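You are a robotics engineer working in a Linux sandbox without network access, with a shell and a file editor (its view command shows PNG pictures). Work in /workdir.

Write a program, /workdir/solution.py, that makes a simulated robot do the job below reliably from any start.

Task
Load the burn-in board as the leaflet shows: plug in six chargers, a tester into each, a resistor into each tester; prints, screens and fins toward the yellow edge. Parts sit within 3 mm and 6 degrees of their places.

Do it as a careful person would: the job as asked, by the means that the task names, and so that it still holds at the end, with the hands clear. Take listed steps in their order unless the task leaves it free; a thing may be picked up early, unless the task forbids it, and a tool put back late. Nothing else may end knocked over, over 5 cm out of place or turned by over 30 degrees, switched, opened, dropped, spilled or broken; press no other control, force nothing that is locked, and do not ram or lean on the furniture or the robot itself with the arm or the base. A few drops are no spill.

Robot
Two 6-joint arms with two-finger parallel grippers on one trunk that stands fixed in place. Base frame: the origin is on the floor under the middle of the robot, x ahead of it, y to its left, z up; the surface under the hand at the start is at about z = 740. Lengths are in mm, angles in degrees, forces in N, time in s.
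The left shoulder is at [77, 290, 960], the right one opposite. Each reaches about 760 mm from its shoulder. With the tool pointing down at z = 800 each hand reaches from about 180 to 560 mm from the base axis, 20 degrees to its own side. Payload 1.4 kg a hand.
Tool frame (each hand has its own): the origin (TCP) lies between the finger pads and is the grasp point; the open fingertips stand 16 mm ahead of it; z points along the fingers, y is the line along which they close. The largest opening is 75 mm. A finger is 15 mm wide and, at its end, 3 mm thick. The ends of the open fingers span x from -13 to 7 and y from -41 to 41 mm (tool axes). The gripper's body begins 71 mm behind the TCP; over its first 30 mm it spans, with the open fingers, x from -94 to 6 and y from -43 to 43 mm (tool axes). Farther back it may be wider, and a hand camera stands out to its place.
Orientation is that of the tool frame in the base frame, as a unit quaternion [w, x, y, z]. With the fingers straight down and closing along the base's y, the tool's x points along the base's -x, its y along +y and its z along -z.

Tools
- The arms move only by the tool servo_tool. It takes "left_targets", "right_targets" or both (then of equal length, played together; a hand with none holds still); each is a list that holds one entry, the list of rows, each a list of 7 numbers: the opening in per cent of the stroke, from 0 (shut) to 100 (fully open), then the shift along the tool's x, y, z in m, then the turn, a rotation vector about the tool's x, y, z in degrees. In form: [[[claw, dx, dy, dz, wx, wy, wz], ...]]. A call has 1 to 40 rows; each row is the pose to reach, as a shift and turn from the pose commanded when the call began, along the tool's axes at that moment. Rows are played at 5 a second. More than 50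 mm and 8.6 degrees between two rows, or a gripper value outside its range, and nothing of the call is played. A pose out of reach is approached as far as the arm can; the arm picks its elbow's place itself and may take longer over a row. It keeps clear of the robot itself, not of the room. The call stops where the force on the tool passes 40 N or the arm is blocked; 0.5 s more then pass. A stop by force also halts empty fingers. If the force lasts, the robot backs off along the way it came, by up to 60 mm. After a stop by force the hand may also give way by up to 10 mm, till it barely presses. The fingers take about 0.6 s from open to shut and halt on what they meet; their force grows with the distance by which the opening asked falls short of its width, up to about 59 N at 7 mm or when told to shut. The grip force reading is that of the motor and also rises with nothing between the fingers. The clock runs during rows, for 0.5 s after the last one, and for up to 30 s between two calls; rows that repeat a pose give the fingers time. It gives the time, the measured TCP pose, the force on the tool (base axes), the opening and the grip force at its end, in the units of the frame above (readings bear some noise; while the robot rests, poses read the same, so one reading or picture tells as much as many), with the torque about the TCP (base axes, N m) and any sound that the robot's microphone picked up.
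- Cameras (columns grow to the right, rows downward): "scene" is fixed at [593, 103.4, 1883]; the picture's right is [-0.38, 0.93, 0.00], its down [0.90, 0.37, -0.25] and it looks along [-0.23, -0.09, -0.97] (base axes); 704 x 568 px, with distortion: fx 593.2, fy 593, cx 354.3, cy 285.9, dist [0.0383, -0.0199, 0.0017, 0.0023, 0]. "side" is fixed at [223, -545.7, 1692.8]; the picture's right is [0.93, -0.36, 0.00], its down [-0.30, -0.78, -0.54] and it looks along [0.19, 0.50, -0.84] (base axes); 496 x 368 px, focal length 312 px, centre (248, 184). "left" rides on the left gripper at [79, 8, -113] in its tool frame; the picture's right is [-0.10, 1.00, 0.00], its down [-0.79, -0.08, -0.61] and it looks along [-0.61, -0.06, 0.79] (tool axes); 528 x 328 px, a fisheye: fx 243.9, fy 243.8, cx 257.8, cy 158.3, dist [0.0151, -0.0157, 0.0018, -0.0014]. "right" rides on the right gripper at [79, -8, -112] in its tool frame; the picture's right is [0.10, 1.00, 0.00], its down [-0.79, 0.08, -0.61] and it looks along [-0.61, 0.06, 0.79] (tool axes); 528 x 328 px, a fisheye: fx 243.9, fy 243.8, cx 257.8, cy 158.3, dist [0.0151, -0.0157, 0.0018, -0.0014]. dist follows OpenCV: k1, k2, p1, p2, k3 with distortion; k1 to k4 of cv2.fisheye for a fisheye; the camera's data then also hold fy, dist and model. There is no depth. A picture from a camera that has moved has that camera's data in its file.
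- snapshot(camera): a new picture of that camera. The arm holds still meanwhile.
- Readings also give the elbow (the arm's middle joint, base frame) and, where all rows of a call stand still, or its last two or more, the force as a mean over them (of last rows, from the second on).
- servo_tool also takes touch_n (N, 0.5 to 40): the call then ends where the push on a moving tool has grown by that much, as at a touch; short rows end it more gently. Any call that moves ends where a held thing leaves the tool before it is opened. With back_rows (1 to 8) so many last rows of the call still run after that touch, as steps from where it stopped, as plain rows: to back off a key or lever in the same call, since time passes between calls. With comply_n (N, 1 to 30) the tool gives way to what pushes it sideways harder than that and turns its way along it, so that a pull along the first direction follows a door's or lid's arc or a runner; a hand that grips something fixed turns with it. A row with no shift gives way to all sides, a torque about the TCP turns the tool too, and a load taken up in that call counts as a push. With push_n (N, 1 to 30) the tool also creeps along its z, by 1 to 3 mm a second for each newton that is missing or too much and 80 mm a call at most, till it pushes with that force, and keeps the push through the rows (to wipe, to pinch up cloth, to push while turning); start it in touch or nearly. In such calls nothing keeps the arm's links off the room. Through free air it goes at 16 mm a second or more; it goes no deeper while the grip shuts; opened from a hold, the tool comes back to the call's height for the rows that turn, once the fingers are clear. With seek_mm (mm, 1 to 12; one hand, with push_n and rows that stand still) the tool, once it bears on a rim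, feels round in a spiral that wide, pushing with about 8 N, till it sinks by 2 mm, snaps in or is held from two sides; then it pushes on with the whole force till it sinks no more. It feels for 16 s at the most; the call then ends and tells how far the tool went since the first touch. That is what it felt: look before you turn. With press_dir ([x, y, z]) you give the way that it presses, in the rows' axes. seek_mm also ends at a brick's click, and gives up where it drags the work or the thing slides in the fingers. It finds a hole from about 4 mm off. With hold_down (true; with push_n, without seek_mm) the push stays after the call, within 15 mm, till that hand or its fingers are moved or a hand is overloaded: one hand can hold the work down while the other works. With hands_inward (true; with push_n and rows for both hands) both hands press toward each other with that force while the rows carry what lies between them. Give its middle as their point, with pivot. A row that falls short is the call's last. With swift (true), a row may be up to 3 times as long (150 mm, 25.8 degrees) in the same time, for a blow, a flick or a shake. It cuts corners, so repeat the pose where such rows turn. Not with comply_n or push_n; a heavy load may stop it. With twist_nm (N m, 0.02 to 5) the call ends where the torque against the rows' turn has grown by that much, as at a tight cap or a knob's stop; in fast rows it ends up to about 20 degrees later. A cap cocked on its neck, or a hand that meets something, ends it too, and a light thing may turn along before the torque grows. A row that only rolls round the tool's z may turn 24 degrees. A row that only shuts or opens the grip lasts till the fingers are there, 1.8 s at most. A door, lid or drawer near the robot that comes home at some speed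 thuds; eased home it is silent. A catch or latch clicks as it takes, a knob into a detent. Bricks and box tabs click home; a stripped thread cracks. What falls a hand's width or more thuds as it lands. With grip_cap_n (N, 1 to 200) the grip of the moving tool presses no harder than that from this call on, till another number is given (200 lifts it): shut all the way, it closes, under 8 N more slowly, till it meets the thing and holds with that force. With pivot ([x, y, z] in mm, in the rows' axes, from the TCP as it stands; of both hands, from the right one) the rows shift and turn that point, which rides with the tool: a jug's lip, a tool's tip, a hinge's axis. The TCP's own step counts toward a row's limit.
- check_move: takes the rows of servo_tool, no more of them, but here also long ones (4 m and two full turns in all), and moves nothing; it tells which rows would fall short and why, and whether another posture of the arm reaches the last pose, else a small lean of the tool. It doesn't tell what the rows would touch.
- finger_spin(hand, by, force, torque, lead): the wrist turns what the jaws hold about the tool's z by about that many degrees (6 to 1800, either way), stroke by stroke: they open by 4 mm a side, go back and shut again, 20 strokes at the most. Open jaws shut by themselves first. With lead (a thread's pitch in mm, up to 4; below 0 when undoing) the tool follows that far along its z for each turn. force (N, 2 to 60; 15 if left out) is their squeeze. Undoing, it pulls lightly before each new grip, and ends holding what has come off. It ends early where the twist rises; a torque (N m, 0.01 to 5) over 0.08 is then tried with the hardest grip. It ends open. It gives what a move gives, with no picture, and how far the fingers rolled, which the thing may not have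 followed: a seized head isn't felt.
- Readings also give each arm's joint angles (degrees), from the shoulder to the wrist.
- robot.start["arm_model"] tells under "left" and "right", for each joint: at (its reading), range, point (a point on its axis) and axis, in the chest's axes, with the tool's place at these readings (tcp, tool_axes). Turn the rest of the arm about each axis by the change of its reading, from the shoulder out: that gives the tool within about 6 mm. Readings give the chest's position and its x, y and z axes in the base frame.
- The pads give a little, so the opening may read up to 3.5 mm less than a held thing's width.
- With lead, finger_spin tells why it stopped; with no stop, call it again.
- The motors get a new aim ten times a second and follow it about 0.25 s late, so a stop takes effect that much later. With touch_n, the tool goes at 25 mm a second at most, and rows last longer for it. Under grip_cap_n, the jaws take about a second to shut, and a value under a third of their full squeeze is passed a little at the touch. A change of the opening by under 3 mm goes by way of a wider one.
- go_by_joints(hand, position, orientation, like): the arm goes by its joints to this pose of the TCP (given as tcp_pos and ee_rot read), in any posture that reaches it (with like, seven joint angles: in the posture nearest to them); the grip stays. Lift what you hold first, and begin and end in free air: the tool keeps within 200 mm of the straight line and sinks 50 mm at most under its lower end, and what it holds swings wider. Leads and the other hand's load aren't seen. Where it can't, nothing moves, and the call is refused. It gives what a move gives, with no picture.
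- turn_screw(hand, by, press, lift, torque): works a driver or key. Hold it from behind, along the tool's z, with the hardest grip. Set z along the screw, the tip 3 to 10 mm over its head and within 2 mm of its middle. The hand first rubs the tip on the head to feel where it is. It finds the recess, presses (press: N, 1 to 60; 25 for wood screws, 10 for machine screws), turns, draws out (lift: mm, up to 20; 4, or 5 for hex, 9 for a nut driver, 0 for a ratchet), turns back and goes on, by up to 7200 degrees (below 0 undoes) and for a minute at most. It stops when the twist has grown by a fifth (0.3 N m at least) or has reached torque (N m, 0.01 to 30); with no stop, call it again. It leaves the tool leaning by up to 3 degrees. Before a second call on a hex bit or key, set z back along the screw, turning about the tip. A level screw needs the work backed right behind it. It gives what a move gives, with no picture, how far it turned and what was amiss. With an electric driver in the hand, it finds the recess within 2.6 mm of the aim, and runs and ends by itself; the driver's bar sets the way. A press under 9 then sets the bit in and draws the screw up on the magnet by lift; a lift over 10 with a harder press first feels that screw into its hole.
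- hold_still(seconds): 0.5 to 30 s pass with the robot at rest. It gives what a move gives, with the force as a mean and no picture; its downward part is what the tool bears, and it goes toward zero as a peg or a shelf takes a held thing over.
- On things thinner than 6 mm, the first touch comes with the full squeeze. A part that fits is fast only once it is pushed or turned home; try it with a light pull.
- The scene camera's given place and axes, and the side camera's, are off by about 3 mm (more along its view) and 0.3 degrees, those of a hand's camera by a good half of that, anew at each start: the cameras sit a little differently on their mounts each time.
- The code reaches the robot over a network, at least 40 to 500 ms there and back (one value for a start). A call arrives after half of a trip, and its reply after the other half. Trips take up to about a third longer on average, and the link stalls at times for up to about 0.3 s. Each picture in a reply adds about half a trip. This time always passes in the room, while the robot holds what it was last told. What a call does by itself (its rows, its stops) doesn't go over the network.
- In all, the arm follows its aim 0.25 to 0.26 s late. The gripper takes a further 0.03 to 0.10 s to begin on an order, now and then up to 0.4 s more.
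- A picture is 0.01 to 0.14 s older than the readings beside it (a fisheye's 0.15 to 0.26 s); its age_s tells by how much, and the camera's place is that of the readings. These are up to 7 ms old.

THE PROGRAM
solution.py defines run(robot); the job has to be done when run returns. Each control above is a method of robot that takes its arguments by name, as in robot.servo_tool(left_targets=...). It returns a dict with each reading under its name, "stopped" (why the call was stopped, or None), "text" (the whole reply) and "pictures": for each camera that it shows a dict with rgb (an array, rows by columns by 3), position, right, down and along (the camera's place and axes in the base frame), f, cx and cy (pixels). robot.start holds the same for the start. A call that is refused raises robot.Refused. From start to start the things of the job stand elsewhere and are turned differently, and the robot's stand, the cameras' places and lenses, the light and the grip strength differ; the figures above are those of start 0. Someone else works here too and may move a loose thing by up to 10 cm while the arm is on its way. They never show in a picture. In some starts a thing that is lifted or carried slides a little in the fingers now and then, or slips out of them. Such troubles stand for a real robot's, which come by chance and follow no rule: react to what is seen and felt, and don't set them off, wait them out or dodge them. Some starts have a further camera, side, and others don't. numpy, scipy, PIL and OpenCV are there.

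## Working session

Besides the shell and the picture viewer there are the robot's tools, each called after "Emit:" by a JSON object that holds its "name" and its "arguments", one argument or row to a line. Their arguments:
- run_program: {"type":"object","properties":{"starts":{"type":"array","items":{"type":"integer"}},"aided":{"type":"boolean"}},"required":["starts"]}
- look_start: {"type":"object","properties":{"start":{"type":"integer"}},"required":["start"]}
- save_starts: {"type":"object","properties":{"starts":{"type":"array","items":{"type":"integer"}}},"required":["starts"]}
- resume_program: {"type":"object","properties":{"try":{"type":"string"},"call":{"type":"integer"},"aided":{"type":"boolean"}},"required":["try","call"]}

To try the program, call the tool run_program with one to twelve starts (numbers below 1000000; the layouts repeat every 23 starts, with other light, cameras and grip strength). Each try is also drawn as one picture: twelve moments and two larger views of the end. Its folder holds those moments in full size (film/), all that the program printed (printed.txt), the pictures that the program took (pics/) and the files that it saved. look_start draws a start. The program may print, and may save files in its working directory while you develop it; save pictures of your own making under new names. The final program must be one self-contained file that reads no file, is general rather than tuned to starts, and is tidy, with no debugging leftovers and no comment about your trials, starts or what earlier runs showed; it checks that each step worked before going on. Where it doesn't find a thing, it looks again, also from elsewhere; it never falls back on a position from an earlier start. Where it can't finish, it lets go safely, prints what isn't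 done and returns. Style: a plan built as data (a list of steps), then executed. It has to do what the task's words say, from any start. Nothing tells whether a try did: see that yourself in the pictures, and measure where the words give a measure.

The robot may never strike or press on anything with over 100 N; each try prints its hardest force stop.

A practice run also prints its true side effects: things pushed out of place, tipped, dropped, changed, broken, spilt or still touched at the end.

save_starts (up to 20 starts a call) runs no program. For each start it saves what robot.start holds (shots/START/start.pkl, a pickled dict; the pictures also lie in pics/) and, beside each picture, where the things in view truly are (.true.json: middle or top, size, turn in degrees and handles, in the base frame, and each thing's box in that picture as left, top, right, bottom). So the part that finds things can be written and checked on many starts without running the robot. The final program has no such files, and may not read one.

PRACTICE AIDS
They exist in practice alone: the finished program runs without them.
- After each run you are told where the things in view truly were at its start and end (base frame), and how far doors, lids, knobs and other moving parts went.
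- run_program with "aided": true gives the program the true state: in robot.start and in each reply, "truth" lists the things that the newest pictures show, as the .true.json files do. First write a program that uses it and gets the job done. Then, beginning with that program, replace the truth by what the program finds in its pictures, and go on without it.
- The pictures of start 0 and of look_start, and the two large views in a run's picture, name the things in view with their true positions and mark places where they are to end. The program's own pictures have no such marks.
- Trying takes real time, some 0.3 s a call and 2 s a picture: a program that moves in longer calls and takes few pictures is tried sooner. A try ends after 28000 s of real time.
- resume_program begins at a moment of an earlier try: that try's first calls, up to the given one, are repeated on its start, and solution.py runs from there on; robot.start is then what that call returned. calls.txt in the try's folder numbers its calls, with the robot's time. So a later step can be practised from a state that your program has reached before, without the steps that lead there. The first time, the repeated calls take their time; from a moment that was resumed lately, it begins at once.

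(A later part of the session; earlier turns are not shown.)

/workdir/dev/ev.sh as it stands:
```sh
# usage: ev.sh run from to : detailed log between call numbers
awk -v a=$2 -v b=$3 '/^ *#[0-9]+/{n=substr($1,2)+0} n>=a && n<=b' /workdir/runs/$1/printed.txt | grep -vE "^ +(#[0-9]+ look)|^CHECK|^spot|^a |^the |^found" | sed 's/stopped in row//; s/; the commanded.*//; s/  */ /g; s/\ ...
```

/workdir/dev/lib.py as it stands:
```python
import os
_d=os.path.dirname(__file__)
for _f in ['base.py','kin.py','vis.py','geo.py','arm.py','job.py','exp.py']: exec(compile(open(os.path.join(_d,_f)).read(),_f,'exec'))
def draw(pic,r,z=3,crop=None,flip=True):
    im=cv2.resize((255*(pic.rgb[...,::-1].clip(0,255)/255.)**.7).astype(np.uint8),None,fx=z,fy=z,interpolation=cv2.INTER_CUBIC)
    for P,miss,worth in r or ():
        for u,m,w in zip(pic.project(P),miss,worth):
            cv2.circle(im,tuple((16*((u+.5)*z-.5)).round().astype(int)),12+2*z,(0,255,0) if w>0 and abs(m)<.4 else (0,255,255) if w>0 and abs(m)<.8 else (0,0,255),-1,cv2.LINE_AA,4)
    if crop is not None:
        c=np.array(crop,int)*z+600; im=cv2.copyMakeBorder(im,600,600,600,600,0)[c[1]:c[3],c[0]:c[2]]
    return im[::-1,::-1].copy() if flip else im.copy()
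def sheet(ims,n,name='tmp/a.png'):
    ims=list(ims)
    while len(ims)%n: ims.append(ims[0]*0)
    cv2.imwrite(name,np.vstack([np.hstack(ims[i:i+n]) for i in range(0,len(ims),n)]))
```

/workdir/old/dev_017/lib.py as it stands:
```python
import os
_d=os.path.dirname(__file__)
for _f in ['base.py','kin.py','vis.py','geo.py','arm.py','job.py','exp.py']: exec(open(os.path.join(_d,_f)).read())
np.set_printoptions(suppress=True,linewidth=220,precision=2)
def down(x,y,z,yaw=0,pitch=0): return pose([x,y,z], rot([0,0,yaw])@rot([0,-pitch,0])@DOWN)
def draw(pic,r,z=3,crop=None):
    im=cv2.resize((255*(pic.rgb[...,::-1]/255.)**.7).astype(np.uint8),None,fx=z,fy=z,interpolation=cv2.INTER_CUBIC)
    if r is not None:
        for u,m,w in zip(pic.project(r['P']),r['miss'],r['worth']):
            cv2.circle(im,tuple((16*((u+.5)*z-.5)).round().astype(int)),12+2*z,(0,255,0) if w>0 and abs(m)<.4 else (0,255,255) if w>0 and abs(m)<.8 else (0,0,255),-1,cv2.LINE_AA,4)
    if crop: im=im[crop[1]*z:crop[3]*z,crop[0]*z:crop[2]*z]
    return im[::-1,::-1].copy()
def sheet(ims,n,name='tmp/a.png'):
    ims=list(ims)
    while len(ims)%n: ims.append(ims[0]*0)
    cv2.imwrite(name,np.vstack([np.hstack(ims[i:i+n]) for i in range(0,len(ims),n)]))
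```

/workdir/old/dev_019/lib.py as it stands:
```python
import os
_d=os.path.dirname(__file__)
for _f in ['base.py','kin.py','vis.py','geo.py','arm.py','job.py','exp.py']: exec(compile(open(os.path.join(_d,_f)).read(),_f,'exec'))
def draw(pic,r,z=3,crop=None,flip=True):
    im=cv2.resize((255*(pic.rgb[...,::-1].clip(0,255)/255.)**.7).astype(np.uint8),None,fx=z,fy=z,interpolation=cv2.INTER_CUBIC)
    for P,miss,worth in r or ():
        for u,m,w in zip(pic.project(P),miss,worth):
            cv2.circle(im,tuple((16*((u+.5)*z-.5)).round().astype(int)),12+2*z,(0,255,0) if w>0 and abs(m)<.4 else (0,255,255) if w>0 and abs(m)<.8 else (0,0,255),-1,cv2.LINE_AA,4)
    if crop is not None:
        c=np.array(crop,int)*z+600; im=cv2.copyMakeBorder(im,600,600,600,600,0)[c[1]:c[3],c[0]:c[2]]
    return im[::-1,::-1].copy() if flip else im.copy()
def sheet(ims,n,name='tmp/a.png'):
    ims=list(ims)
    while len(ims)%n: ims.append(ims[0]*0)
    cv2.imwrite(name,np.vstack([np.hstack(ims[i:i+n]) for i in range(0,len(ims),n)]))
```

```bash
cd /workdir; cat dev/base.py dev/geo.py; cat dev/mk.sh dev/full.py
```

```text
"""Load the burn-in board: six chargers, a tester into each charger, a resistor into each tester.

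The scene camera finds the board and the three trays (the stations). The arms' readings are too coarse for plugs, so
at every stage the hand's camera fits a model of the station, and of the part in the fingers, to its picture.
Poses are 4 x 4 matrices; lengths are in mm, angles in degrees and forces in N. In the frame of a part or a station,
z is up and the front (print, screen, fins, yellow edge) faces -x; a part's origin is where its plug leaves its body.
"""
from contextlib import contextmanager, suppress
from dataclasses import dataclass, replace
from functools import cache
from itertools import product

import cv2
import numpy as np
from numpy.linalg import inv, norm
from scipy.spatial import ConvexHull
from scipy.spatial.transform import Rotation


# ---------------------------------------------------------------- poses

X, Y, Z = np.eye(3)
DOWN = np.diag([-1.0, 1.0, -1.0])


def rot(v):
    return Rotation.from_rotvec(np.radians(v)).as_matrix()


def pose(p=(0, 0, 0), R=np.eye(3)):
    T = np.eye(4)
    T[:3, :3], T[:3, 3] = R, p
    return T


def up(height):
    return pose(height * Z)


def twist(v):
    """The pose for six numbers: a shift and a rotation vector."""
    return pose(v[:3], rot(v[3:]))


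def untwist(T):
    return np.r_[T[:3, 3], np.degrees(Rotation.from_matrix(T[:3, :3]).as_rotvec())]


def adjoint(T):
    """Carries a small twist from the frame T to the frame in which T is given."""
    R = T[:3, :3]
    return np.block([[R, np.radians(np.cross(np.eye(3), T[:3, 3]) @ R)], [np.zeros((3, 3)), R]])


def apply(T, P):
    return np.asarray(P, float) @ T[:3, :3].T + T[:3, 3]


def unit(v):
    return v / np.maximum(norm(v, axis=-1, keepdims=True), 1e-9)


def between(A, B, step, turn):
    """Poses along the straight way from A to B, the last being B."""
    v = untwist(inv(A) @ B)
    n = int(max(1, np.ceil(norm(v[:3]) / step), np.ceil(norm(v[3:]) / turn)))
    return [A @ twist(v * k / n) for k in range(1, n + 1)]


# ---------------------------------------------------------------- the things

MAT = 'mat'
SLOTS = {'board': [(0, 175 - 70 * k) for k in range(6)],
         'chargers': [(x, y) for x in (-31, 31) for y in (68, 0, -68)],
         'testers': [(0, 125 - 50 * k) for k in range(6)],
         'resistors': [(x, y) for x in (-29, 29) for y in (55, 0, -55)]}
PINS, METAL = (-9.5, 9.5), dict(weight=0.7, lit=(130, 130, 127))
SHAPES = {
    'board': Shape(
        prism(0, 0, 0, 37.1, 75.4, 429.5, (44, 51, 58), step=8, weight=0.7),
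        prism(-37.75, 0, -0.1, 10, 0.1, 429.5, (100, 85, 14), step=6),                                  # yellow edge
        *[prism(x, y, 37.1, 37.15, 55.9, 55.9, (150, 153, 147), r=3, step=4) for x, y in SLOTS['board']],
        *[prism(x, y + pin, 37.1, 37.2, 6.2, 6.2, (25, 25, 25), r=3.09) for x, y in SLOTS['board'] for pin in PINS]),
    'chargers': Shape(
        prism(0, 0, 0, 24.3, 103.2, 195.8, (32, 54, 84), step=4),
        *[prism(x, y, 24.3, 24.35, 6.3, 25.8, (12, 24, 40)) for x, y in SLOTS['chargers']]),
    'testers': Shape(
        prism(0, 0, 0, 13.7, 39.8, 295.9, (135, 136, 118), step=4),
        *[prism(x, y, 13.7, 13.75, 5.9, 13.6, (52, 52, 42), step=1.5) for x, y in SLOTS['testers']]),
    'resistors': Shape(
        prism(0, 0, 0, 14.7, 94.9, 155.7, (36, 37, 38), step=4)),
    'charger': Shape(
        prism(0, 0, 0, 51.4, 26.1, 45.9, (170, 175, 176), r=4.7),
        prism(-13.1, 0, 37.7, 45.8, 0.1, 36, (125, 160, 50), step=1.5),                                 # print
        prism(0, 0, 51.4, 51.45, 5.1, 12.6, (60, 60, 60)),                                              # port
        *[prism(0, pin, -18.5, 0, 3.8, 3.8, (45, 50, 50), r=1.89, **METAL) for pin in PINS]),
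    'tester': Shape(
        prism(0, 0, 0, 44.1, 12.8, 23.2, (36, 39, 42)),
        prism(-6.45, 0, 4.8, 32.7, 0.1, 18, (50, 100, 140), step=1.5, channels=(-5, 0, 1)),             # screen
        prism(-6.5, 0, 6.4, 31, 0.1, 15.2, (125, 165, 185), step=1.5, channels=(1, 0, -0.15)),
        prism(0, 0, 44.1, 44.15, 8.1, 15.1, (110, 115, 115), step=1.5),                                 # port
        prism(0, 0, 44.1, 44.2, 4.1, 12.2, (8, 8, 8), step=1.5),
        prism(0, 0, -8.1, 0, 4.5, 12.1, (85, 105, 90), **METAL)),                                       # plug
    'resistor': Shape(
        prism(-2.1, 0, 7.6, 41.4, 11.6, 21.4, (95, 80, 24), step=1.5, lit=(120, 95, 28)),               # fins
        prism(4.3, 0, 6.1, 43.7, 1.6, 29.9, (10, 34, 18), step=1.5, lit=(30, 80, 45)),                  # circuit board
        prism(0, 0, 0, 7.6, 10.8, 17.8, (18, 19, 20), step=1.5, lit=(34, 35, 37)),
        prism(0, 0, -9, 0, 4.5, 12.1, (85, 105, 90), **METAL)),                                         # plug
}


@dataclass
class Kind:
    tray: str         # the station in which it comes
    shelf: str        # the station in which one hand leaves it for the other
    levels: dict      # the height of its seat over the table in each station
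    size: tuple       # of its body
    plug: float       # the length of its plug
    hold: tuple       # where it is grasped
    room: float       # how much wider the fingers open for it
    forces: tuple     # with which it is pressed, one after the other, till it snaps in


KINDS = {
    'charger': Kind('chargers', 'board', {'board': 37.4, 'chargers': 24.9},
                    (26.1, 46, 51.4), 19.5, (-3, 0, 37), 13, (16, 25, 28, 31, 33)),
    'tester': Kind('testers', 'testers', {'board': 89.0, 'testers': 13.7},
                   (12.8, 23, 44.1), 9.5, (-3, 0, 27), 18, (14, 21, 25, 28)),
    'resistor': Kind('resistors', 'testers', {'board': 134.1, 'testers': 14.2, 'resistors': 14.9},
                     (13.3, 30, 43.7), 9.5, (1.5, 0, 27), 16, (14, 21, 25, 28)),
}


def gripper(width):
    """The fingers and the rail that they ride on, in the tool's frame."""
    grey = (42, 43, 43)
    tip = [(4, 0, 17), (-4, 0, 16.3), (-8.6, 0, 11), (-24.5, 0, -11), (8, 0, -11), (6, 2.7, 15), (6, 8.2, -11)]
    root = [(-24.5, 0, -11), (8, 0, -11), (6, 8.2, -11), (6, 29, -58), (-62, 0, -68), (12, 0, -68), (-62, 20, -68)]
    solids = [Solid(list(product((-60, 10), (-45, 45), (-60, -90))), grey)]
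    for side, (corners, lines) in product((-1, 1), [(tip, [(1, 0), (2, 3), (5, 6)]), (root, [])]):
        c = (np.array(corners, float) + width / 2 * Y) * [1, side, 1]
        edges = [edge(c[a] + t * (c[b] - c[a]), c[b] - c[a], X, X)
                 for a, b in lines for t in np.linspace(0.1, 0.9, int(norm(c[b] - c[a]) / 1.5))]
        solids.append(Solid(c, grey, edges))
    return Shape(*solids)


@cache
def outline(opening):
    """Points on the fingers, the gripper's body and the camera, in the tool's frame."""
    w = opening / 2
    lines = [((2, w + 3, 15), (6, w + 8, -11)), ((6, w + 8, -11), (8, w + 29, -58)), ((2, w, 15), (-62, w, -68)),
             ((8, w + 29, -58), (-60, w + 22, -68)), ((8, w + 29, -68), (10, 0, -68)),
             ((8, 45, -70), (8, 45, -100)), ((-94, 45, -71), (8, 45, -71)), ((-94, 45, -71), (-94, 0, -71)),
             ((8, 0, -125), (90, 0, -125)), ((89, 20, -105), (89, 0, -105)), ((89, 20, -105), (105, 20, -126))]
    points = np.vstack([np.linspace(a, b, 8) for a, b in lines])
    return np.vstack([points, points * [1, -1, 1]])
cd /workdir; cat dev/base.py dev/kin.py dev/vis.py dev/geo.py dev/arm.py dev/job.py dev/exp.py dev/$1.py > solution.py; python3 dev/chk.py solution.py
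def main(robot):
    real_run(robot)
```

```bash
cd /workdir; cat dev/exp.py; cat dev/ez.sh dev/an.sh; ls; ls runs 2>/dev/null | tail -20; grep -n "^def \|^class \|^    def " dev/vis.py
```

```text
import copy, time, pickle, os
np.set_printoptions(suppress=True,linewidth=220,precision=2)
class Stream:
    def __init__(s,name): s.name=name
    def append(s,x):
        with open(s.name,'ab') as f: pickle.dump(x,f)
def stream(run,name):
    out=[]
    with open(f'/workdir/runs/{run}/{name}.pkl','rb') as f:
        try:
            while 1: out.append(pickle.load(f))
        except EOFError: return out
LOG=Stream('log.pkl'); LOOKS=Stream('looks.pkl'); VIEWS=Stream('views.pkl'); DEV=dict(on=False,edges=None,drop=None,rows=None)
class Cap(Exception): pass
class Spy:
    def __init__(s, robot): s.r=robot; s.start=robot.start; s.Refused=robot.Refused; s.n=0; s.truth=None
    def __getattr__(s, name):
        def f(**kw):
            slip=False
            if s.n>DEV.get('cap',1500): raise Cap()
            if name=='servo_tool' and DEV['rows'] is not None:
                (key,(rows,)),=kw.items(); k=DEV['rows']; DEV['rows']-=len(rows)
                if DEV['rows']<0:
                    DEV['rows']=None; slip=True; rows=(rows+rows[-1:]*4)[:k+3]
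                    kw={key:[[r if i<k else [DEV['open']]+r[1:] for i,r in enumerate(rows)]]}
            r=getattr(s.r,name)(**kw); s.n+=1; s.truth=r.get('truth',s.truth)
            if slip:
                r=s.r.servo_tool(**{key:[[[DEV['open']]+[0]*6]*2+[[0]*7]*4]}); s.n+=1
                r=dict(r,stopped='the held thing left the tool (test)'); r[key.replace('targets','grip_width')]=0
            LOG.append((s.n,name,kw,{k:v for k,v in r.items() if k!='pictures'})); return r
        return f
def freeze(a):
    d={k:v for k,v in a.__dict__.items() if k not in('robot','world','calibration','held','other','last_picture','skin')}
    if a.held and getattr(a,'skin',None):
        lo=np.maximum(a.skin.uv.min(0,initial=999)-14,0); hi=a.skin.uv.max(0,initial=0)+14; d['skin']=dict(points=a.skin.points,uv=a.skin.uv-lo,hues=a.skin.hues[lo[1]:hi[1],lo[0]:hi[0]].astype(np.float16))
    return copy.deepcopy(dict(d=d,cal=a.calibration.__dict__,held=a.world.parts.index(a.held) if a.held else None,stations=a.world.stations,
        parts=[{k:(v.__dict__ if k.endswith('place') and v else v) for k,v in p.__dict__.items() if k not in('spec','shape')} for p in a.world.parts]))
def thaw(s,robot=None,world=None):
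    a=Hand.__new__(Hand); s=copy.deepcopy(s); a.__dict__.update(s['d']); a.robot=robot
    a.calibration=Calibration(a.hand); a.calibration.__dict__.update(s['cal'])
    a.world=world or World(); a.world.stations=s['stations']
    for p,d in zip(a.world.parts,s['parts']):
        p.__dict__.update(d)
        if 'seat' in d: p.place=p.station and Place(p.station,p.__dict__.pop('seat'),p.slot)
        elif p.place: p.place=Place(**p.place)
        if isinstance(p.last_place,dict): p.last_place=Place(**p.last_place)
    if 'skin' in s['d']: a.skin=Skin.__new__(Skin); a.skin.__dict__.update(s['d']['skin'])
    if 'width' not in s['d']: a.width=a.held_width=a.reply[a.hand+'_grip_width']
    a.held=None if s['held'] is None else a.world.parts[s['held']]
    return a
def packed(pic): return dict(pic.data,rgb=cv2.imencode('.png',np.asarray(pic.data['rgb'],np.uint8))[1])
def picture(l):
    d=l['pic']; return Picture(d if np.ndim(d['rgb'])==3 else dict(d,rgb=cv2.imdecode(d['rgb'],1)))
def stance(T):
    k=abs(T[2,:3]).argmax(); name=[['F','B'],['S','S'],['H','U']][k][int(T[2,k]>0)]; v=-T[:3,2] if k<2 else -T[:3,0]
    return f'{name} tilt {np.degrees(np.arccos(min(abs(T[2,k]),1))):.0f} yaw {np.degrees(np.arctan2(v[1],v[0])):.0f} at {apply(T,[0,0,17]).round(1)}'
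def TRACE(what,*a):
    if what=='picture': a[0].data=a[1]; return
    if what in('edges','odd'): DEV[what]=a; return
    if what=='around': DEV.setdefault(what,[]).append(a); return
    if what=='heard': a[0].reply={k:v for k,v in a[1].items() if k not in('pictures','truth')}
    if not DEV['on']: return
    if what=='look':
        arm,pic,station,tool,fit,widen=a
        LOOKS.append(dict(n=arm.robot.n,state=freeze(arm),pic=packed(pic),station=station,tool=tool,x=fit.x,share=fit.share))
        print(f'  #{arm.robot.n} look',arm.hand[0],station,'w',widen,'share %.2f/%d'%(fit.share,fit.count.sum()),untwist(inv(inv(arm.frame(station))@arm.tool)@tool@twist(fit.x[:6])).round(1),(fit.good/np.maximum(fit.count,1)).round(1))
    elif what=='loose':
        arm,pic,part,fit,T=a
        LOOKS.append(dict(n=arm.robot.n,state=freeze(arm),pic=packed(pic),station=MAT,part=arm.world.parts.index(part),T=T,share=fit.share))
        print(f'  #{arm.robot.n} loose %.2f/%d'%(fit.share,fit.count.sum()),stance(T),truth(arm,part,T))
    elif what=='load': print('    load %.2f'%a[0].share,a[0].x.round(1))
    elif what=='at':
        arm,name,v=a
        if callable(v): v=np.r_[(arm.tool-v())[:3,3],untwist(arm.tool@inv(v()))[3:]]
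        print(f'#{arm.robot.n}',name,np.round(v,1),'F',np.array(arm.reply[arm.hand+'_ft_force']),'w',arm.width,arm.reply.get('heard',''))
    elif what=='route':
        c=a[0]; print('route %.2f'%c.cost,c.arm.hand,'z',c.grasp[:3,2],'y',c.grasp[:3,1].round(),c.part.station,c.part.place and c.part.place.slot,'->',c.place.station,c.place.slot,stance(c.arm.where(c.place)) if c.place.station==MAT else '')
    elif what=='step': 
        if a[1] is Job.load and a[2][0] in a[0].world.lacking(a[2][1]): checkpoint('s%d'%a[0].robot.n,a[0]); print('STEP',*a[2])
    elif what=='searched':
        arm,part,spot,views,T=a; print(f'#{arm.robot.n} SEARCHED',part.kind,spot[:2].round(),' '.join('%.0f/%.2f'%x[1:] for x in DEV.pop('around')),*([] if T is None else [stance(T),truth(arm,part,T)]))
        VIEWS.append(dict(part=arm.world.parts.index(part),spot=spot,state=freeze(arm),views=[dict(pic=packed(p),pose=p.pose,items=[([k for k in SHAPES if SHAPES[k] is s],T) for s,T in items]) for p,items in views],truth=arm.robot.truth,T=T,n=arm.robot.n))
    elif what=='heard':
        if a[1].get('heard') and 'snap' not in str(a[1]['heard']): print(f'#{a[0].robot.n} HEARD',a[1]['heard'])
    elif what=='picked':
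        rows=DEV['drop'] and DEV['drop'](a[0])
        if rows: DEV.update(rows=rows,open=(a[0].width+7)/.75)
    elif what=='trouble':
        job,arm,t=a; print(f'#{arm.robot.n} TROUBLE',t,arm.hand,arm.tool[:3,3].round()); checkpoint('d%d'%arm.robot.n,job)
    else: print(what,*a)
def checkpoint(name,job):
    extra={k:v for k,v in job.__dict__.items() if k not in('robot','arms','world','first')}
    if not os.path.exists('first.pkl'): pickle.dump({k:v.__dict__ for k,v in job.first.items()},open('first.pkl','wb'))
    pickle.dump(dict(arms=[freeze(a) for a in job.arms],extra=dict(job=extra)),open(name+'.ck','wb')); print('CHECKPOINT',name)
def restore(path,robot):
    d=pickle.load(open('/workdir/runs/'+path+'.ck','rb')); w=World(); arms=[thaw(s,robot,w) for s in d['arms']]
    job=Job.__new__(Job); job.robot,job.world,job.arms=robot,w,arms; arms[0].other,arms[1].other=arms[::-1]
    job.__dict__.update(d['extra'].get('job',{})); job.first={}; f='/workdir/runs/'+path.split('/')[0]+'/first.pkl'
    for k,v in pickle.load(open(f,'rb')).items() if os.path.exists(f) else ():
        job.first[k]=Overview.__new__(Overview); job.first[k].__dict__.update(v)
    return job
def truth(arm,part,T):
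    t=arm.robot.truth
    if not t: return ''
    t=t['things'] if isinstance(t,dict) else t; c=apply(T,[0,0,16.3 if part.kind=='charger' else 17.5])
    n=min([x for x in t if part.kind in x['name']] or t,key=lambda x:norm(c-x['centre']))
    return 'TRUE off %s tilt %s/%.0f'%((c-n['centre']).round(),n.get('tilt'),np.degrees(np.arccos(T[2,2])))
def carry_on(job,plan):
    global Job
    real=Job
    class Again(real):
        def __new__(c,robot): return job
    PLAN[:]=plan; Job=Again; real_run(job.robot)
real_run=run
def run(robot):
    DEV['on']=True
    try: main(Spy(robot)); print('ALL DONE')
    except Cap: print('TROUBLE CAP')
    finally: print(' '*2500)
sh /workdir/dev/ev.sh $1 $2 $3 | sed 's/ w [0-9.]* / /' | cut -c1-90 | grep -v 'above\|down' | awk '/^ load/{printf " L%s", $2; next} /^slid/{printf " s%s", $3; next} {printf "\n%s", $0}'
for d in /workdir/runs/$1_start*; do echo "== $(basename $d)"; awk '/^STEP/{s=$2 $3} /^ *#[0-9]+/{n=$1} /STOP|REFUSED|AGAIN|TROUBLE|NO SNAP|HEARD|surprise|ALL DONE|Error|not done|SEARCHED|can be brought|does not take/{t=$0; sub(/^#[0-9]+ /,"",t); sub(/stopped in row/,"",t); sub(/; the commanded.*/,"",t); sub(/ *$/,"",t); gsub(/  +/," ",t); printf "%s%s %s | ", (s!=ls?"\n  " s " ":""), n, substr(t,1,70); ls=s}' $d/printed.txt | cut -c1-${2:-420}; echo; done
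dev
old
pics
runs
shots
show.py
solution.py
start0
tmp
027_start209
028_start208
029_start208
030_start208
031_start208
032_start208
033_start208
034_start214
034_start215
034_start216
034_start217
034_start218
034_start219
034_start220
034_start221
034_start222
034_start223
034_start224
034_start227
035_start215
11:def edge(point, tangent, face, other_face, smooth=False, weight=1.0, channels=(1, 1, 1)):
16:class Bounded:
17:    def __init__(self, corners):
23:    def passed_by(self, origin, rays):
30:class Solid(Bounded):
33:    def __init__(self, corners, rgb, edges=(), lit=None):
39:class Shape(Bounded):
42:    def __init__(self, *solids):
47:def prism(x, y, z0, z1, sx, sy, rgb, r=0.0, step=2.0, lit=None, **marks):
65:def moved(T, items):
69:def gaps(points, items):
78:def clearance(points, items):
87:class Picture:
90:    def __init__(self, data):
101:    def project(self, P):
112:    def rays(self, uv):
117:    def grid(self, step):
120:    def shows(self, P):
124:    def normals(self, P, tangents):
130:    def gradient(self, P, normals):
135:    def lies(self, T):
138:    def cast(self, items, rays):
160:def sample(image, uv):
165:def blurred(image, radius):
169:def hues(rgb):
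175:def mismatch(seen, want):
184:class Fit:
191:    def share(self):
195:    def worth(self):
199:def edge_points(edges, poses):
206:def visible_edges(pic, items, wanted):
237:def match_edges(pic, edges, uv, normals, reach):
256:def fit_edges(pic, items, wanted, place, spread, reaches, start=0):
287:def fit_item(pic, items, k, frame, local, spread, reaches):
293:def best_twist(pic, frame, points, cost, spread, prior):
305:def fit_colours(pic, items, wanted, frame, spread):
321:    def cost(uv, blur):
330:class Skin:
333:    def __init__(self, pic, items, k):
342:    def find(self, pic, frame, local, spread):
357:def from_above(pic, xs, ys, height):
362:def find_on_table(pic, items):
388:class Overview:
391:    def __init__(self, pic, items):
398:    def clutter(self, pic, rays):
406:    def new_spots(self, first, near):
420:class PoseSearch:
426:    def __init__(self, views, first, shape, middle, spot):
444:    def gain(self, T):
454:    def about_middle(self, T, change):
457:    def climb(self, T, size, tries):
464:    def sharpen(self, T):
474:    def around(self, centre):
485:    def run(self):
```

```bash
cd /workdir; sed -n 180,356p dev/vis.py; cat dev/kin.py; cat dev/rw.py dev/wb.py dev/v.py
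```

```text
# ---------------------------------------------------------------- fitting shapes to pictures

@dataclass
class Fit:
    x: np.ndarray       # the parameters found
    cov: np.ndarray
    good: np.ndarray    # for each item: the edge points that were met
    count: np.ndarray   # and those that should show

    @property
    def share(self):
        return self.good.sum() / max(self.count.sum(), 20)

    @property
    def worth(self):
        return 2 * self.good.sum() - self.count.sum()


def edge_points(edges, poses):
    """Where edges lie, and how they run, given the pose of each item."""
    T = np.asarray(poses)[edges['item']]
    point, tangent = [np.einsum('nij,nj->ni', T[:, :3, :3], edges[field]) for field in ('point', 'tangent')]
    return point + T[:, :3, 3], tangent


def visible_edges(pic, items, wanted):
    """The edges of the wanted items that should show, with the colours on their sides. Earlier items only hide."""
    found = []
    for k in wanted:
        shape, T = items[k]
        a, b = np.einsum('nfc,nc->fn', shape.edges['faces'], -T[:3, 3] @ T[:3, :3] - shape.edges['point']) > 0
        edges = shape.edges[np.where(shape.edges['smooth'], a != b, a | b) & pic.shows(apply(T, shape.edges['point']))]
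        edges['item'] = k
        found.append(edges)
    edges = np.concatenate(found)
    if not len(edges):
        return edges
    P, tangents = edge_points(edges, [T for _, T in items])
    uv, normals, scale = pic.normals(P, tangents)
    probes = uv[:, None] + normals[:, None] * np.array([-1.6, -0.25, 0.25, 1.6])[:, None]
    depth, rgb, who = pic.cast(items, pic.rays(probes))
    depth, rgb, who = depth.reshape(-1, 4), rgb.reshape(-1, 4, 3), who.reshape(-1, 4)
    distance, own = norm(P, axis=1)[:, None], who == edges['item'][:, None]
    seen = (own & (abs(depth - distance) < 0.015 * distance))[:, 1:3].any(1)
    seen &= (own | (depth > distance - 12)).all(1) & ~np.isin(who, range(wanted[0])).any(1)
    contrast = norm(rgb[:, 2] - rgb[:, 1], axis=1)
    cluttered = norm(rgb[:, [0, 3]] - rgb[:, [1, 2]], axis=2).max(1) > 0.3 * contrast
    telling = (who[:, 1:3] >= 0).all(1) & (norm(hues(rgb[:, 2]) - hues(rgb[:, 1]), axis=1) > 0.45)
    edges['weight'] *= np.where(cluttered, 0.3, 1) * np.minimum(scale, 1) ** 0.5
    edges['sides'], edges['vote'] = rgb[:, 1:3], np.where(telling, 1, 0.25)
    step, grey = (rgb[:, 2] - rgb[:, 1]) * edges['channels'], unit(rgb[:, 2] + rgb[:, 1])
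    shadowed = np.array([pic.lies(T) for _, T in items])[edges['item']]    # there, brightness tells less than hue
    edges['step'] = unit(step - grey * (0.8 * shadowed * (step * grey).sum(1))[:, None])
    return edges[seen & (contrast > 30)]


def match_edges(pic, edges, uv, normals, reach):
    """Look along each normal for the step between the expected colours: its offset and its strength."""
    t = np.arange(-reach - 2, reach + 2.01, 0.5)
    line, along = uv[:, None] + normals[:, None] * t[:, None], (normals[:, ::-1] * [0.7, -0.7])[:, None]
    profile = sum(sample(pic.linear, line + k * along) for k in (-1, 0, 1)) / 3
    shown, step = 255 * profile ** (1 / GAMMA), edges['step']
    value = np.einsum('ntc,nc->nt', profile, step)
    rise = value[:, 5:-1] + value[:, 4:-2] - value[:, 2:-4] - value[:, 1:-5] + 0.5 * (value[:, 6:] - value[:, :-6])
    left, mid, right = rise[:, :-2], rise[:, 1:-1], rise[:, 2:]
    height = np.einsum('ntc,nc->nt', shown[:, 7:-1] - shown[:, 1:-7], step)
    seen, want = hues(shown), hues(edges['sides'])
    off = (((seen[:, :-8] - want[:, :1]) ** 2 + (seen[:, 8:] - want[:, 1:]) ** 2) * [0.7, 1, 1]).sum(2)
    worth = np.clip(height / 45, 0, None) ** 0.5 * np.exp(-off / 1.2) * (mid >= left) * (mid > right) * (height > 7)
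    best = (worth * np.exp(-0.5 * (t[4:-4] / reach) ** 2)).argmax(1)
    i = np.arange(len(uv)), best
    shift = 0.25 * (left[i] - right[i]) / np.minimum(left[i] - 2 * mid[i] + right[i], -1e-9)
    return t[4:-4][best] + np.clip(shift, -0.5, 0.5), np.minimum(height[i] / 45, 1) * (worth[i] > 0.08)


def fit_edges(pic, items, wanted, place, spread, reaches, start=0):
    """Fit parameters, with a prior of the given spread or covariance about zero, so that edges meet the picture's.

    place(x) gives for each wanted item its pose and that pose's own twist per parameter.
    """
    x, prior = np.zeros(len(spread)) + start, inv(np.diag(spread) ** 2 if np.ndim(spread) == 1 else spread)
    shapes, poses, slopes = [s for s, _ in items], np.array([T for _, T in items]), np.zeros((len(items), 6, len(x)))
    poses[wanted], slopes[wanted] = zip(*place(x))
    for reach in reaches:
        edges = visible_edges(pic, list(zip(shapes, poses)), wanted)
        if len(edges) < 10:
            return Fit(x, inv(prior), *np.zeros((2, len(wanted))))
        for turn in range(6):
            P, tangents = edge_points(edges, poses)
            if turn % 3 == 0:
                uv, normals, _ = pic.normals(P, tangents)
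                offset, strength = match_edges(pic, edges, uv, normals, reach)
            miss = offset + ((uv - pic.project(P)) * normals).sum(1)
            shift = np.einsum('ni,nij->nj', pic.gradient(P, normals), poses[edges['item'], :3, :3])
            J = np.einsum('ni,nij->nj', np.c_[shift, np.radians(np.cross(edges['point'], shift))], slopes[edges['item']])
            scale = reach * (0.45 if turn < 2 else 0.25)
            weighted = J.T * (edges['weight'] * strength / (0.3 + 0.7 * scale)) ** 2 / (1 + (miss / scale) ** 2)
            cov = inv(weighted @ J + prior)
            change = cov @ (weighted @ miss - prior @ x)
            x, miss = x + change, miss - J @ change
            poses[wanted], slopes[wanted] = zip(*place(x))
    votes = edges['vote'] * (edges['item'] == np.array(wanted)[:, None])
    TRACE('edges', P, miss, strength)
    return Fit(x, cov, votes @ ((strength > 0) & (abs(miss) < 0.8)), votes.sum(1))


def fit_item(pic, items, k, frame, local, spread, reaches):
    """Fit one item, posed in a frame, by a twist in that frame: the fit and the new pose."""
    fit = fit_edges(pic, items, [k], lambda x: [(frame @ twist(x) @ local, adjoint(inv(local)))], spread, reaches)
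    return fit, twist(fit.x) @ local


def best_twist(pic, frame, points, cost, spread, prior):
    """A random search for the twist of points, given in a frame, whose pixels cost least in an ever sharper picture."""
    rng = np.random.default_rng(0)
    guesses = np.vstack([np.zeros(6), rng.normal(size=(1600, 6)) * spread])
    for blur in np.geomspace(4, 0.9, 9):
        uv = pic.project(apply(frame, points @ rot(-guesses[:, 3:]) + guesses[:, None, :3]))
        elite = guesses[np.argsort(cost(uv, blur).mean(1) + prior * ((guesses / spread) ** 2).sum(1))[:20]]
        a, b, c = rng.integers(20, size=(3, 400))
        guesses = np.vstack([elite, elite[a // 2] + 0.5 * (elite[b] - elite[c]) + 0.015 * spread * rng.normal(size=(400, 6))])
    return twist(elite[0])


def fit_colours(pic, items, wanted, frame, spread):
    """The twist of the wanted items, in the given frame, by which their colours best meet the picture's."""
    grid = pic.grid(3)
    rays = pic.rays(grid)
    free = (pic.cast(items[:wanted[0]], rays)[2] < 0) & (rays[:, 2] > 0.52)
    free = cv2.resize(free.reshape(grid.shape[:2]).astype(np.float32), pic.size)
    free[[0, -1]] = free[:, [0, -1]] = 0
    depth, rgb, who = pic.cast([items[k] for k in wanted], rays)
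    on = np.flatnonzero((who >= 0) & (rays[:, 2] > 0.52))
    if len(on) < 60:
        return np.eye(4)
    colour = np.unique(rgb[on].round(-1), axis=0, return_inverse=True)[1].ravel()
    chance = np.bincount(colour)[colour] ** -0.5
    on = np.random.default_rng(0).choice(on, 350, p=chance / chance.sum())
    want, seen = hues(rgb[on]), hues(pic.rgb)

    def cost(uv, blur):
        got = sample(np.dstack([blurred(seen, blur), free]), uv)
        gap, shown = got[..., :3] - want, got[..., 3]
        gap[..., 0] -= np.clip((gap[..., 0] * shown).mean(1, keepdims=True), -0.3, 0.3)
        return shown * (np.minimum((gap ** 2).sum(2), 0.5) - 0.22)

    return best_twist(pic, frame, apply(inv(frame), rays[on] * depth[on, None]), cost, spread, 0.001)


class Skin:
    """The look of an item's surface in one picture, by which it is found again in others."""

    def __init__(self, pic, items, k):
        grid = pic.grid(2)
        rays = pic.rays(grid)
        depth, _, who = pic.cast(items, rays)
        on = np.flatnonzero(cv2.erode((who == k).reshape(grid.shape[:2]).astype(np.uint8), np.ones((3, 3))))
        on = np.random.default_rng(0).permutation(on)[:500]
        self.points = apply(inv(items[k][1]), rays[on] * depth[on, None])
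        self.hues, self.uv = hues(pic.rgb), grid.reshape(-1, 2)[on]

    def find(self, pic, frame, local, spread):
        seen = hues(pic.rgb)

        def cost(uv, blur):
            gap = sample(blurred(seen, blur), uv) - sample(blurred(self.hues, blur), self.uv)
            gap -= gap.mean(1, keepdims=True).clip(-0.3, 0.3)
            return np.minimum(gap ** 2 @ [0.4, 1, 1], 0.3)

        return best_twist(pic, frame, apply(local, self.points), cost, spread, 0.0002) @ local if len(self.uv) else local


CELL = 4.0
TABLE_X, TABLE_Y = np.arange(220, 860, CELL), np.arange(-680, 680, CELL)




# ---------------------------------------------------------------- the arms' geometry

SIDE = {'left': 1.0, 'right': -1.0}
JOINT_AXES = np.array([Z, Y, Y, Y, Z, X])
JOINT_POINTS = np.array([[0, 0, 0], [20, 0, 0], [20, 0, 264], [265, 0, 324], [339, 0, 324], [339, 0, 324]], float)
JOINT_MIN, JOINT_MAX = np.array([-140, -85, -72, -87, -87, -117.0]), np.array([140, 115, 84, 87, 87, 117.0])
TOOL_AT_ZERO = pose([505.3, 0, 280], rot(90 * Y))


def shoulder(hand):
    return np.array([60, 300 * SIDE[hand], 960])


def forward(hand, q):
    """The tool's pose at these joint angles, and how it shifts and turns with each joint (per radian)."""
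    T, axes, points = pose(shoulder(hand)), [], []
    for axis, point, angle in zip(JOINT_AXES, JOINT_POINTS, q):
        axes.append(T[:3, :3] @ axis)
        points.append(apply(T, point))
        R = rot(axis * angle)
        T = T @ pose(point - R @ point, R)
    T = T @ TOOL_AT_ZERO
    return T, np.hstack([np.cross(axes, T[:3, 3] - points), axes]).T


def inverse(hand, T):
    """The joint angles for one pose of the tool, or for many; out of reach, the arm is stretched toward it."""
    wrist = T @ inv(TOOL_AT_ZERO) @ pose(JOINT_POINTS[5])
    x, y, z = (wrist[..., :3, 3] - shoulder(hand)).T
    base = np.arctan2(y, x)
    turn = rot(np.multiply.outer(-np.degrees(base), Z)) @ wrist[..., :3, :3]
    pitch, yaw, roll = Rotation.from_matrix(turn).as_euler('YZX').T
    out, rise = np.hypot(x, y) - 20 - 74 * np.cos(pitch), z + 74 * np.sin(pitch)
    upper, fore = 264, np.hypot(245, 60)
    span = np.clip(np.hypot(out, rise), upper - fore + 1, upper + fore - 0.01)
    lift = np.arctan2(out, rise) - np.arccos((upper ** 2 + span ** 2 - fore ** 2) / (2 * upper * span))
    elbow = np.pi - np.arccos((upper ** 2 + fore ** 2 - span ** 2) / (2 * upper * fore)) - np.arctan2(245, 60)
    return np.degrees([base, lift, elbow, pitch - lift - elbow, yaw, roll]).T
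from lib import *
import sys
run=sys.argv[1]; lo,hi=map(int,sys.argv[2:4]); cmd={}; h='left'
for n,name,kw,r in stream(run,'log'):
    if name=='go_by_joints': h=kw['hand']; cmd[h]=pose(kw['position'],Rotation.from_quat(np.roll(kw['orientation'],-1)).as_matrix())
    Ts=[]
    if name=='servo_tool':
        h=list(kw)[0].split('_')[0]; rows=np.array(list(kw.values())[0][0]); Ts=[cmd[h]@twist(r_[1:]*np.repeat([1000,1],3)) for r_ in rows]; cmd[h]=Ts[-1]
    if lo<=n<=hi:
        if name=='snapshot': print(n,'snap'); continue
        T=pose(r[h+'_tcp_pos'],Rotation.from_quat(np.roll(r[h+'_ee_rot'],-1)).as_matrix())
        print(n,name[:5],h[0],'t',r['time'],'rows',len(Ts),T[:3,3].round(),'q',inverse(h,T).round(1),'aim',inverse(h,cmd[h]).round(1),'F',np.round(r[h+'_ft_force']),r.get('heard') or '',r['stopped'] or '')
        if str(n) in sys.argv[4:]:
            for T in Ts: print('     ',T[:3,3].round(),inverse(h,T).round(1))
            print(r['text'][:300])
from lib import *
import sys
for run in sys.argv[1:]:
    S={}; last={}
    for l in stream(run,'looks'):
        if l['station']=='board' and l['share']>0.6: last[l['n']]=dict(l,pic=0)
    for n,l in last.items():
        a=thaw(l['state'])
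        for p,x in zip(a.world.on('board'),l['x'][6:].reshape(-1,6)):
            if p.kind=='resistor' and abs(l['tool'][1,3]-p.place.pose[1,3])<100: S.setdefault(p.place.slot,[]).append('%.0f'%(x[0]+17*np.radians(x[4])))
    for k,v in S.items(): print(run[-3:],k,' '.join(v[:50]).replace('-0','0'))
from lib import *
import sys
run=sys.argv[1]; ns=[int(a) for a in sys.argv[2:]]
L={l['n']:l for l in stream(run,'looks')}; ims=[]
for n in ns:
    l=L[n]; a=thaw(l['state']); pic=picture(l); R=[]
    try:
        if l['station']==MAT: a.track_loose(pic,a.world.parts[l['part']])
        else: a.locate(pic,l['station'])
        R.append(DEV['edges'])
        if a.held:
            a.track_load(pic); fit_item(pic,a.scene(MAT,a.tool),1,inv(a.mount),a.load,CREEP/10,(1.5,)); R.append(DEV['edges'])
    except Trouble as t: print(n,t)
    im=draw(pic,R,2,[90,20,430,300]); cv2.putText(im,str(n),(3,14),0,.5,(255,255,255)); ims.append(im)
sheet(ims,min(len(ims),2))
```

```bash
cd /workdir; sh dev/ez.sh 034_start218 895 1062 | cut -c1-110 | head -70
```

```text
 L0.92
#898 hover [-0.3 -0.3 5.2 0.1 0.4 -0.2]  L0.88
#900 landed [-1 -0.5 -1.1 0 0.6 -0.1] 
AGAIN L0.93
#905 hover [1.3 0.8 4.8 -0.8 2.6 0.3]  L0.89
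#917 hover [-0.6 -0.5 5.3 0 -0.5 -0.2]  L0.87
#922 hover [-0.6 -0.8 5.1 0.1 -0.8 -0 ]  L0.86
#926 hover [-1.2 -0.8 5 0.2 -0.5 -0 ]  L0.89
#931 hover [-0.7 -0.1 5.2 0.6 -0.8 -0 ]  L0.86
#933 landed [-1.2 -0.4 -1.1 1 -1.3 0.1] 
AGAIN L0.90
#946 hover [1.1 0.1 5.4 -1 1.9 -0.2]  L0.85
#948 hover [-1.1 -0.3 4.7 -1.1 2.4 -0 ]  L0.91
#950 hover [-0.2 0.1 4.7 -1 2 -0.2]  L0.86
#952 landed [-0.9 -0.2 -1.1 -0.8 1.4 -0.2] 
AGAIN L0.82
#957 hover [-0.1 0.7 3.8 -0.6 1.9 -0.1]  L0.91
#960 hover [-0.8 -0.2 3.3 -0.8 1.8 0.2]  L0.87
#967 hover [-1.2 -1.1 3 -0.9 1.6 -0.2]  L0.83
#974 hover [-1 0.1 2.7 -0.4 1.6 0.2]  L0.81
#980 hover [-0.6 -0.9 1.8 -0.4 1.2 -0.2]  L0.85
#982 landed [-1.2 -0.6 -1 -1 2.2 -0.1] 
AGAIN L0.85
#988 hover [-1 0.2 2.2 -0.8 -0.1 0.3]  L0.78
#992 hover [-2.5 -0.8 1.8 -0.8 -1.9 0 ]  L0.87
#997 hover [0 0.1 2 -0.7 -1.3 0.6]  L0.84
#999 landed [-1 -0.2 -1.2 -0.4 -1.6 0.6] 
AGAIN L0.87
#1009 hover [1.6 0.3 6.7 -0.8 0.7 0.3]  L0.86
#1013 hover [-1 0.1 5.7 -0.6 1.6 0.1]  L0.90
#1017 hover [-1 -0.6 5.6 -0.7 1.4 0.2]  L0.87
#1022 hover [-0.8 -0.4 5.5 -0.5 1.5 -0.2]  L0.87
#1025 hover [-0.3 -0.4 4.5 -0.5 1.2 -0.1]  L0.90
#1027 landed [1.8 -0.4 1 -0.1 -1.1 -0.2] 
AGAIN L0.85
#1034 hover [-1.7 -0.1 2.5 -0 -0.2 -0.1]  L0.85
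#1037 hover [-0.9 -0.5 2.3 -0.1 -0.3 -0.1]  L0.86
#1046 hover [-0.3 -0.5 2 -0 -0.4 -0.1]  L0.82
#1049 landed [-0.4 -0.5 -2.3 -0.6 2.1 -0.1] 
#1050 press 14 [1.4 -0.3 -9 -0.6 1.7 0 ] snap s0.72 s0.69 L0.71
#1052 seated [0 -0.4 1.3 0 0.7 0.3] 
#1057 TROUBLE the resistor has not stayed where it was put right [598 -162 945]
```

```bash
cd /workdir/dev; python3 rw.py 034_start218 895 935 | cut -c1-170; awk '/#895 /,/#935 /' ../runs/034_start218/printed.txt | grep -v load | cut -c1-130 | head -30
```

```text
895 servo r t 1248.4 rows 3 [ 594. -156.  918.] q [ 16.7  42.9 -26.   38.2  -8.6  13.4] aim [ 16.4  42.9 -26.   38.4  -8.5  13.3] F [ 2.  1. -0.]  
896 servo r t 1249.7 rows 3 [ 594. -156.  918.] q [ 16.6  42.9 -25.9  38.2  -8.6  13.3] aim [ 16.4  42.9 -26.   38.4  -8.6  13.4] F [ 2. -0.  1.]  
897 servo r t 1250.9 rows 3 [ 594. -156.  918.] q [ 16.6  42.8 -25.8  38.1  -8.5  13.4] aim [ 16.4  42.9 -25.9  38.3  -8.5  13.3] F [2. 0. 1.]  
898 snap
899 servo r t 1253.7 rows 8 [ 594. -156.  909.] q [ 16.6  43.8 -25.8  38.1  -8.5  13.3] aim [ 16.3  47.1 -24.7  39.9  -8.3  13.4] F [-1. -1.  7.]  
900 snap
901 servo r t 1256.0 rows 5 [ 593. -156.  930.] q [ 16.6  43.6 -30.4  43.2  -8.5  13.3] aim [ 16.4  42.1 -30.9  43.7  -8.5  13.5] F [-4. -2. -5.]  
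902 servo r t 1257.5 rows 4 [ 594. -153.  919.] q [ 17.   43.5 -27.4  39.7  -8.7  13.5] aim [ 17.3  41.1 -26.   37.8  -8.6  13.1] F [13.  3.  2.]  
903 servo r t 1258.7 rows 3 [ 595. -152.  918.] q [ 17.   43.6 -27.2  39.   -8.4  13.4] aim [ 17.2  43.7 -27.4  39.5  -8.5  13.5] F [-1. -2. -1.]  
904 servo r t 1260.0 rows 3 [ 594. -152.  917.] q [ 17.   43.5 -27.1  39.3  -8.4  13.3] aim [ 17.2  43.6 -27.2  39.4  -8.4  13.4] F [ 2.  0. -0.]  
905 snap
906 servo r t 1262.1 rows 4 [ 592. -152.  932.] q [ 17.   43.5 -30.5  43.1  -8.5  13.3] aim [ 17.2  42.8 -31.2  43.7  -8.5  13.4] F [-6. -2. -4.]  
907 servo r t 1263.5 rows 4 [ 590. -153.  930.] q [ 17.   39.9 -22.8  36.4  -8.6  13.8] aim [ 17.2  37.6 -21.9  35.1  -9.   14.4] F [14.  4.  2.]  
908 servo r t 1265.0 rows 4 [ 591. -155.  921.] q [ 16.7  40.  -20.9  34.2  -8.5  13.8] aim [ 16.4  37.8 -19.6  32.5  -8.3  13.5] F [12.  4.  2.]  
909 servo r t 1266.0 rows 2 [ 591. -156.  919.] q [ 16.7  39.9 -20.3  33.6  -8.6  13.7] aim [ 16.4  38.  -19.6  32.5  -8.3  13.5] F [12.  4.  1.]  
910 servo r t 1267.3 rows 3 [ 592. -156.  919.] q [ 16.7  39.9 -20.2  33.2  -8.6  13.7] aim [ 16.5  40.  -20.3  33.5  -8.8  13.7] F [6. 2. 3.]  
911 servo r t 1268.5 rows 3 [ 590. -156.  918.] q [ 16.7  39.9 -20.1  33.5  -8.7  13.7] aim [ 16.4  39.9 -20.2  33.4  -8.6  13.7] F [0. 0. 0.]  
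912 servo r t 1269.8 rows 3 [ 590. -156.  918.] q [ 16.7  39.9 -20.1  33.5  -8.7  13.7] aim [ 16.4  39.9 -20.1  33.4  -8.7  13.7] F [6. 2. 1.]  
913 servo r t 1271.0 rows 3 [ 590. -157.  918.] q [ 16.7  39.9 -20.1  33.5  -8.7  13.7] aim [ 16.4  39.9 -20.1  33.3  -8.7  13.7] F [6. 2. 1.]  
914 servo r t 1272.3 rows 3 [ 592. -156.  918.] q [ 16.7  40.  -20.2  33.3  -8.8  13.7] aim [ 16.4  39.9 -20.1  33.3  -8.7  13.7] F [2. 2. 1.]  
915 servo r t 1273.5 rows 3 [ 591. -157.  918.] q [ 16.7  40.1 -20.3  33.7  -8.8  13.8] aim [ 16.4  40.  -20.2  33.4  -8.8  13.7] F [-4. -1. -1.]  
916 servo r t 1274.8 rows 3 [ 591. -157.  918.] q [ 16.6  39.9 -20.1  33.3  -8.7  13.7] aim [ 16.4  40.1 -20.3  33.5  -8.8  13.8] F [0. 0. 1.]  
917 snap
918 servo r t 1276.7 rows 3 [ 592. -156.  919.] q [ 16.6  40.  -20.2  33.1  -8.6  13.8] aim [ 16.3  39.7 -20.   33.1  -8.6  13.7] F [-0.  0. -0.]  
919 servo r t 1278.0 rows 3 [ 591. -157.  918.] q [ 16.6  40.  -20.2  33.6  -8.6  13.6] aim [ 16.4  40.  -20.2  33.3  -8.7  13.8] F [-2. -1. -1.]  
920 servo r t 1279.2 rows 3 [ 591. -157.  918.] q [ 16.6  39.9 -20.   33.4  -8.7  13.7] aim [ 16.3  40.  -20.2  33.4  -8.6  13.6] F [-2. -1. -1.]  
921 servo r t 1280.5 rows 3 [ 591. -157.  918.] q [ 16.6  40.  -20.1  33.3  -8.7  13.7] aim [ 16.4  39.9 -20.   33.2  -8.7  13.7] F [ 3.  0. -0.]  
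922 snap
923 servo r t 1282.4 rows 3 [ 592. -156.  919.] q [ 16.6  39.9 -20.1  33.   -8.5  13.7] aim [ 16.3  39.7 -20.   33.1  -8.4  13.7] F [4. 2. 1.]  
924 servo r t 1283.6 rows 3 [ 591. -157.  918.] q [ 16.6  40.  -20.2  33.5  -8.6  13.8] aim [ 16.3  40.  -20.1  33.3  -8.5  13.7] F [-1. -0.  0.]  
925 servo r t 1284.9 rows 3 [ 591. -157.  918.] q [ 16.6  40.  -20.2  33.5  -8.6  13.8] aim [ 16.4  40.  -20.2  33.4  -8.6  13.8] F [-2. -1. -1.]  
926 snap
927 servo r t 1286.8 rows 3 [ 592. -156.  918.] q [ 16.6  40.  -20.2  33.3  -8.5  13.8] aim [ 16.3  39.8 -20.1  33.1  -8.4  13.7] F [3. 2. 0.]  
928 servo r t 1288.0 rows 3 [ 592. -157.  918.] q [ 16.6  40.  -20.2  33.3  -8.7  13.8] aim [ 16.4  40.  -20.2  33.3  -8.7  13.8] F [-1. -1.  0.]  
929 servo r t 1289.3 rows 3 [ 592. -157.  918.] q [ 16.5  40.  -20.   33.1  -8.6  13.7] aim [ 16.4  40.  -20.2  33.2  -8.6  13.8] F [1. 1. 0.]  
930 servo r t 1290.5 rows 3 [ 592. -156.  918.] q [ 16.6  40.  -20.2  33.2  -8.4  13.8] aim [ 16.2  39.9 -20.   33.1  -8.3  13.7] F [2. 0. 1.]  
931 snap
932 servo r t 1293.5 rows 8 [ 591. -156.  909.] q [ 16.5  40.7 -19.7  32.6  -8.3  13.7] aim [ 16.2  44.  -18.7  34.9  -8.1  13.7] F [-3. -1.  6.]  
933 snap
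934 servo r t 1296.1 rows 5 [ 592. -156.  930.] q [ 16.6  40.3 -23.5  36.8  -8.3  13.7] aim [ 16.3  38.1 -24.3  38.   -8.3  13.8] F [ 6.  2. -3.]  
935 servo r t 1297.6 rows 4 [ 591. -154.  919.] q [ 17.1  42.4 -25.4  38.5  -9.2  13.7] aim [ 17.3  43.9 -27.   39.6 -10.1  13.7] F [-14.  -5.  -4.]  
```

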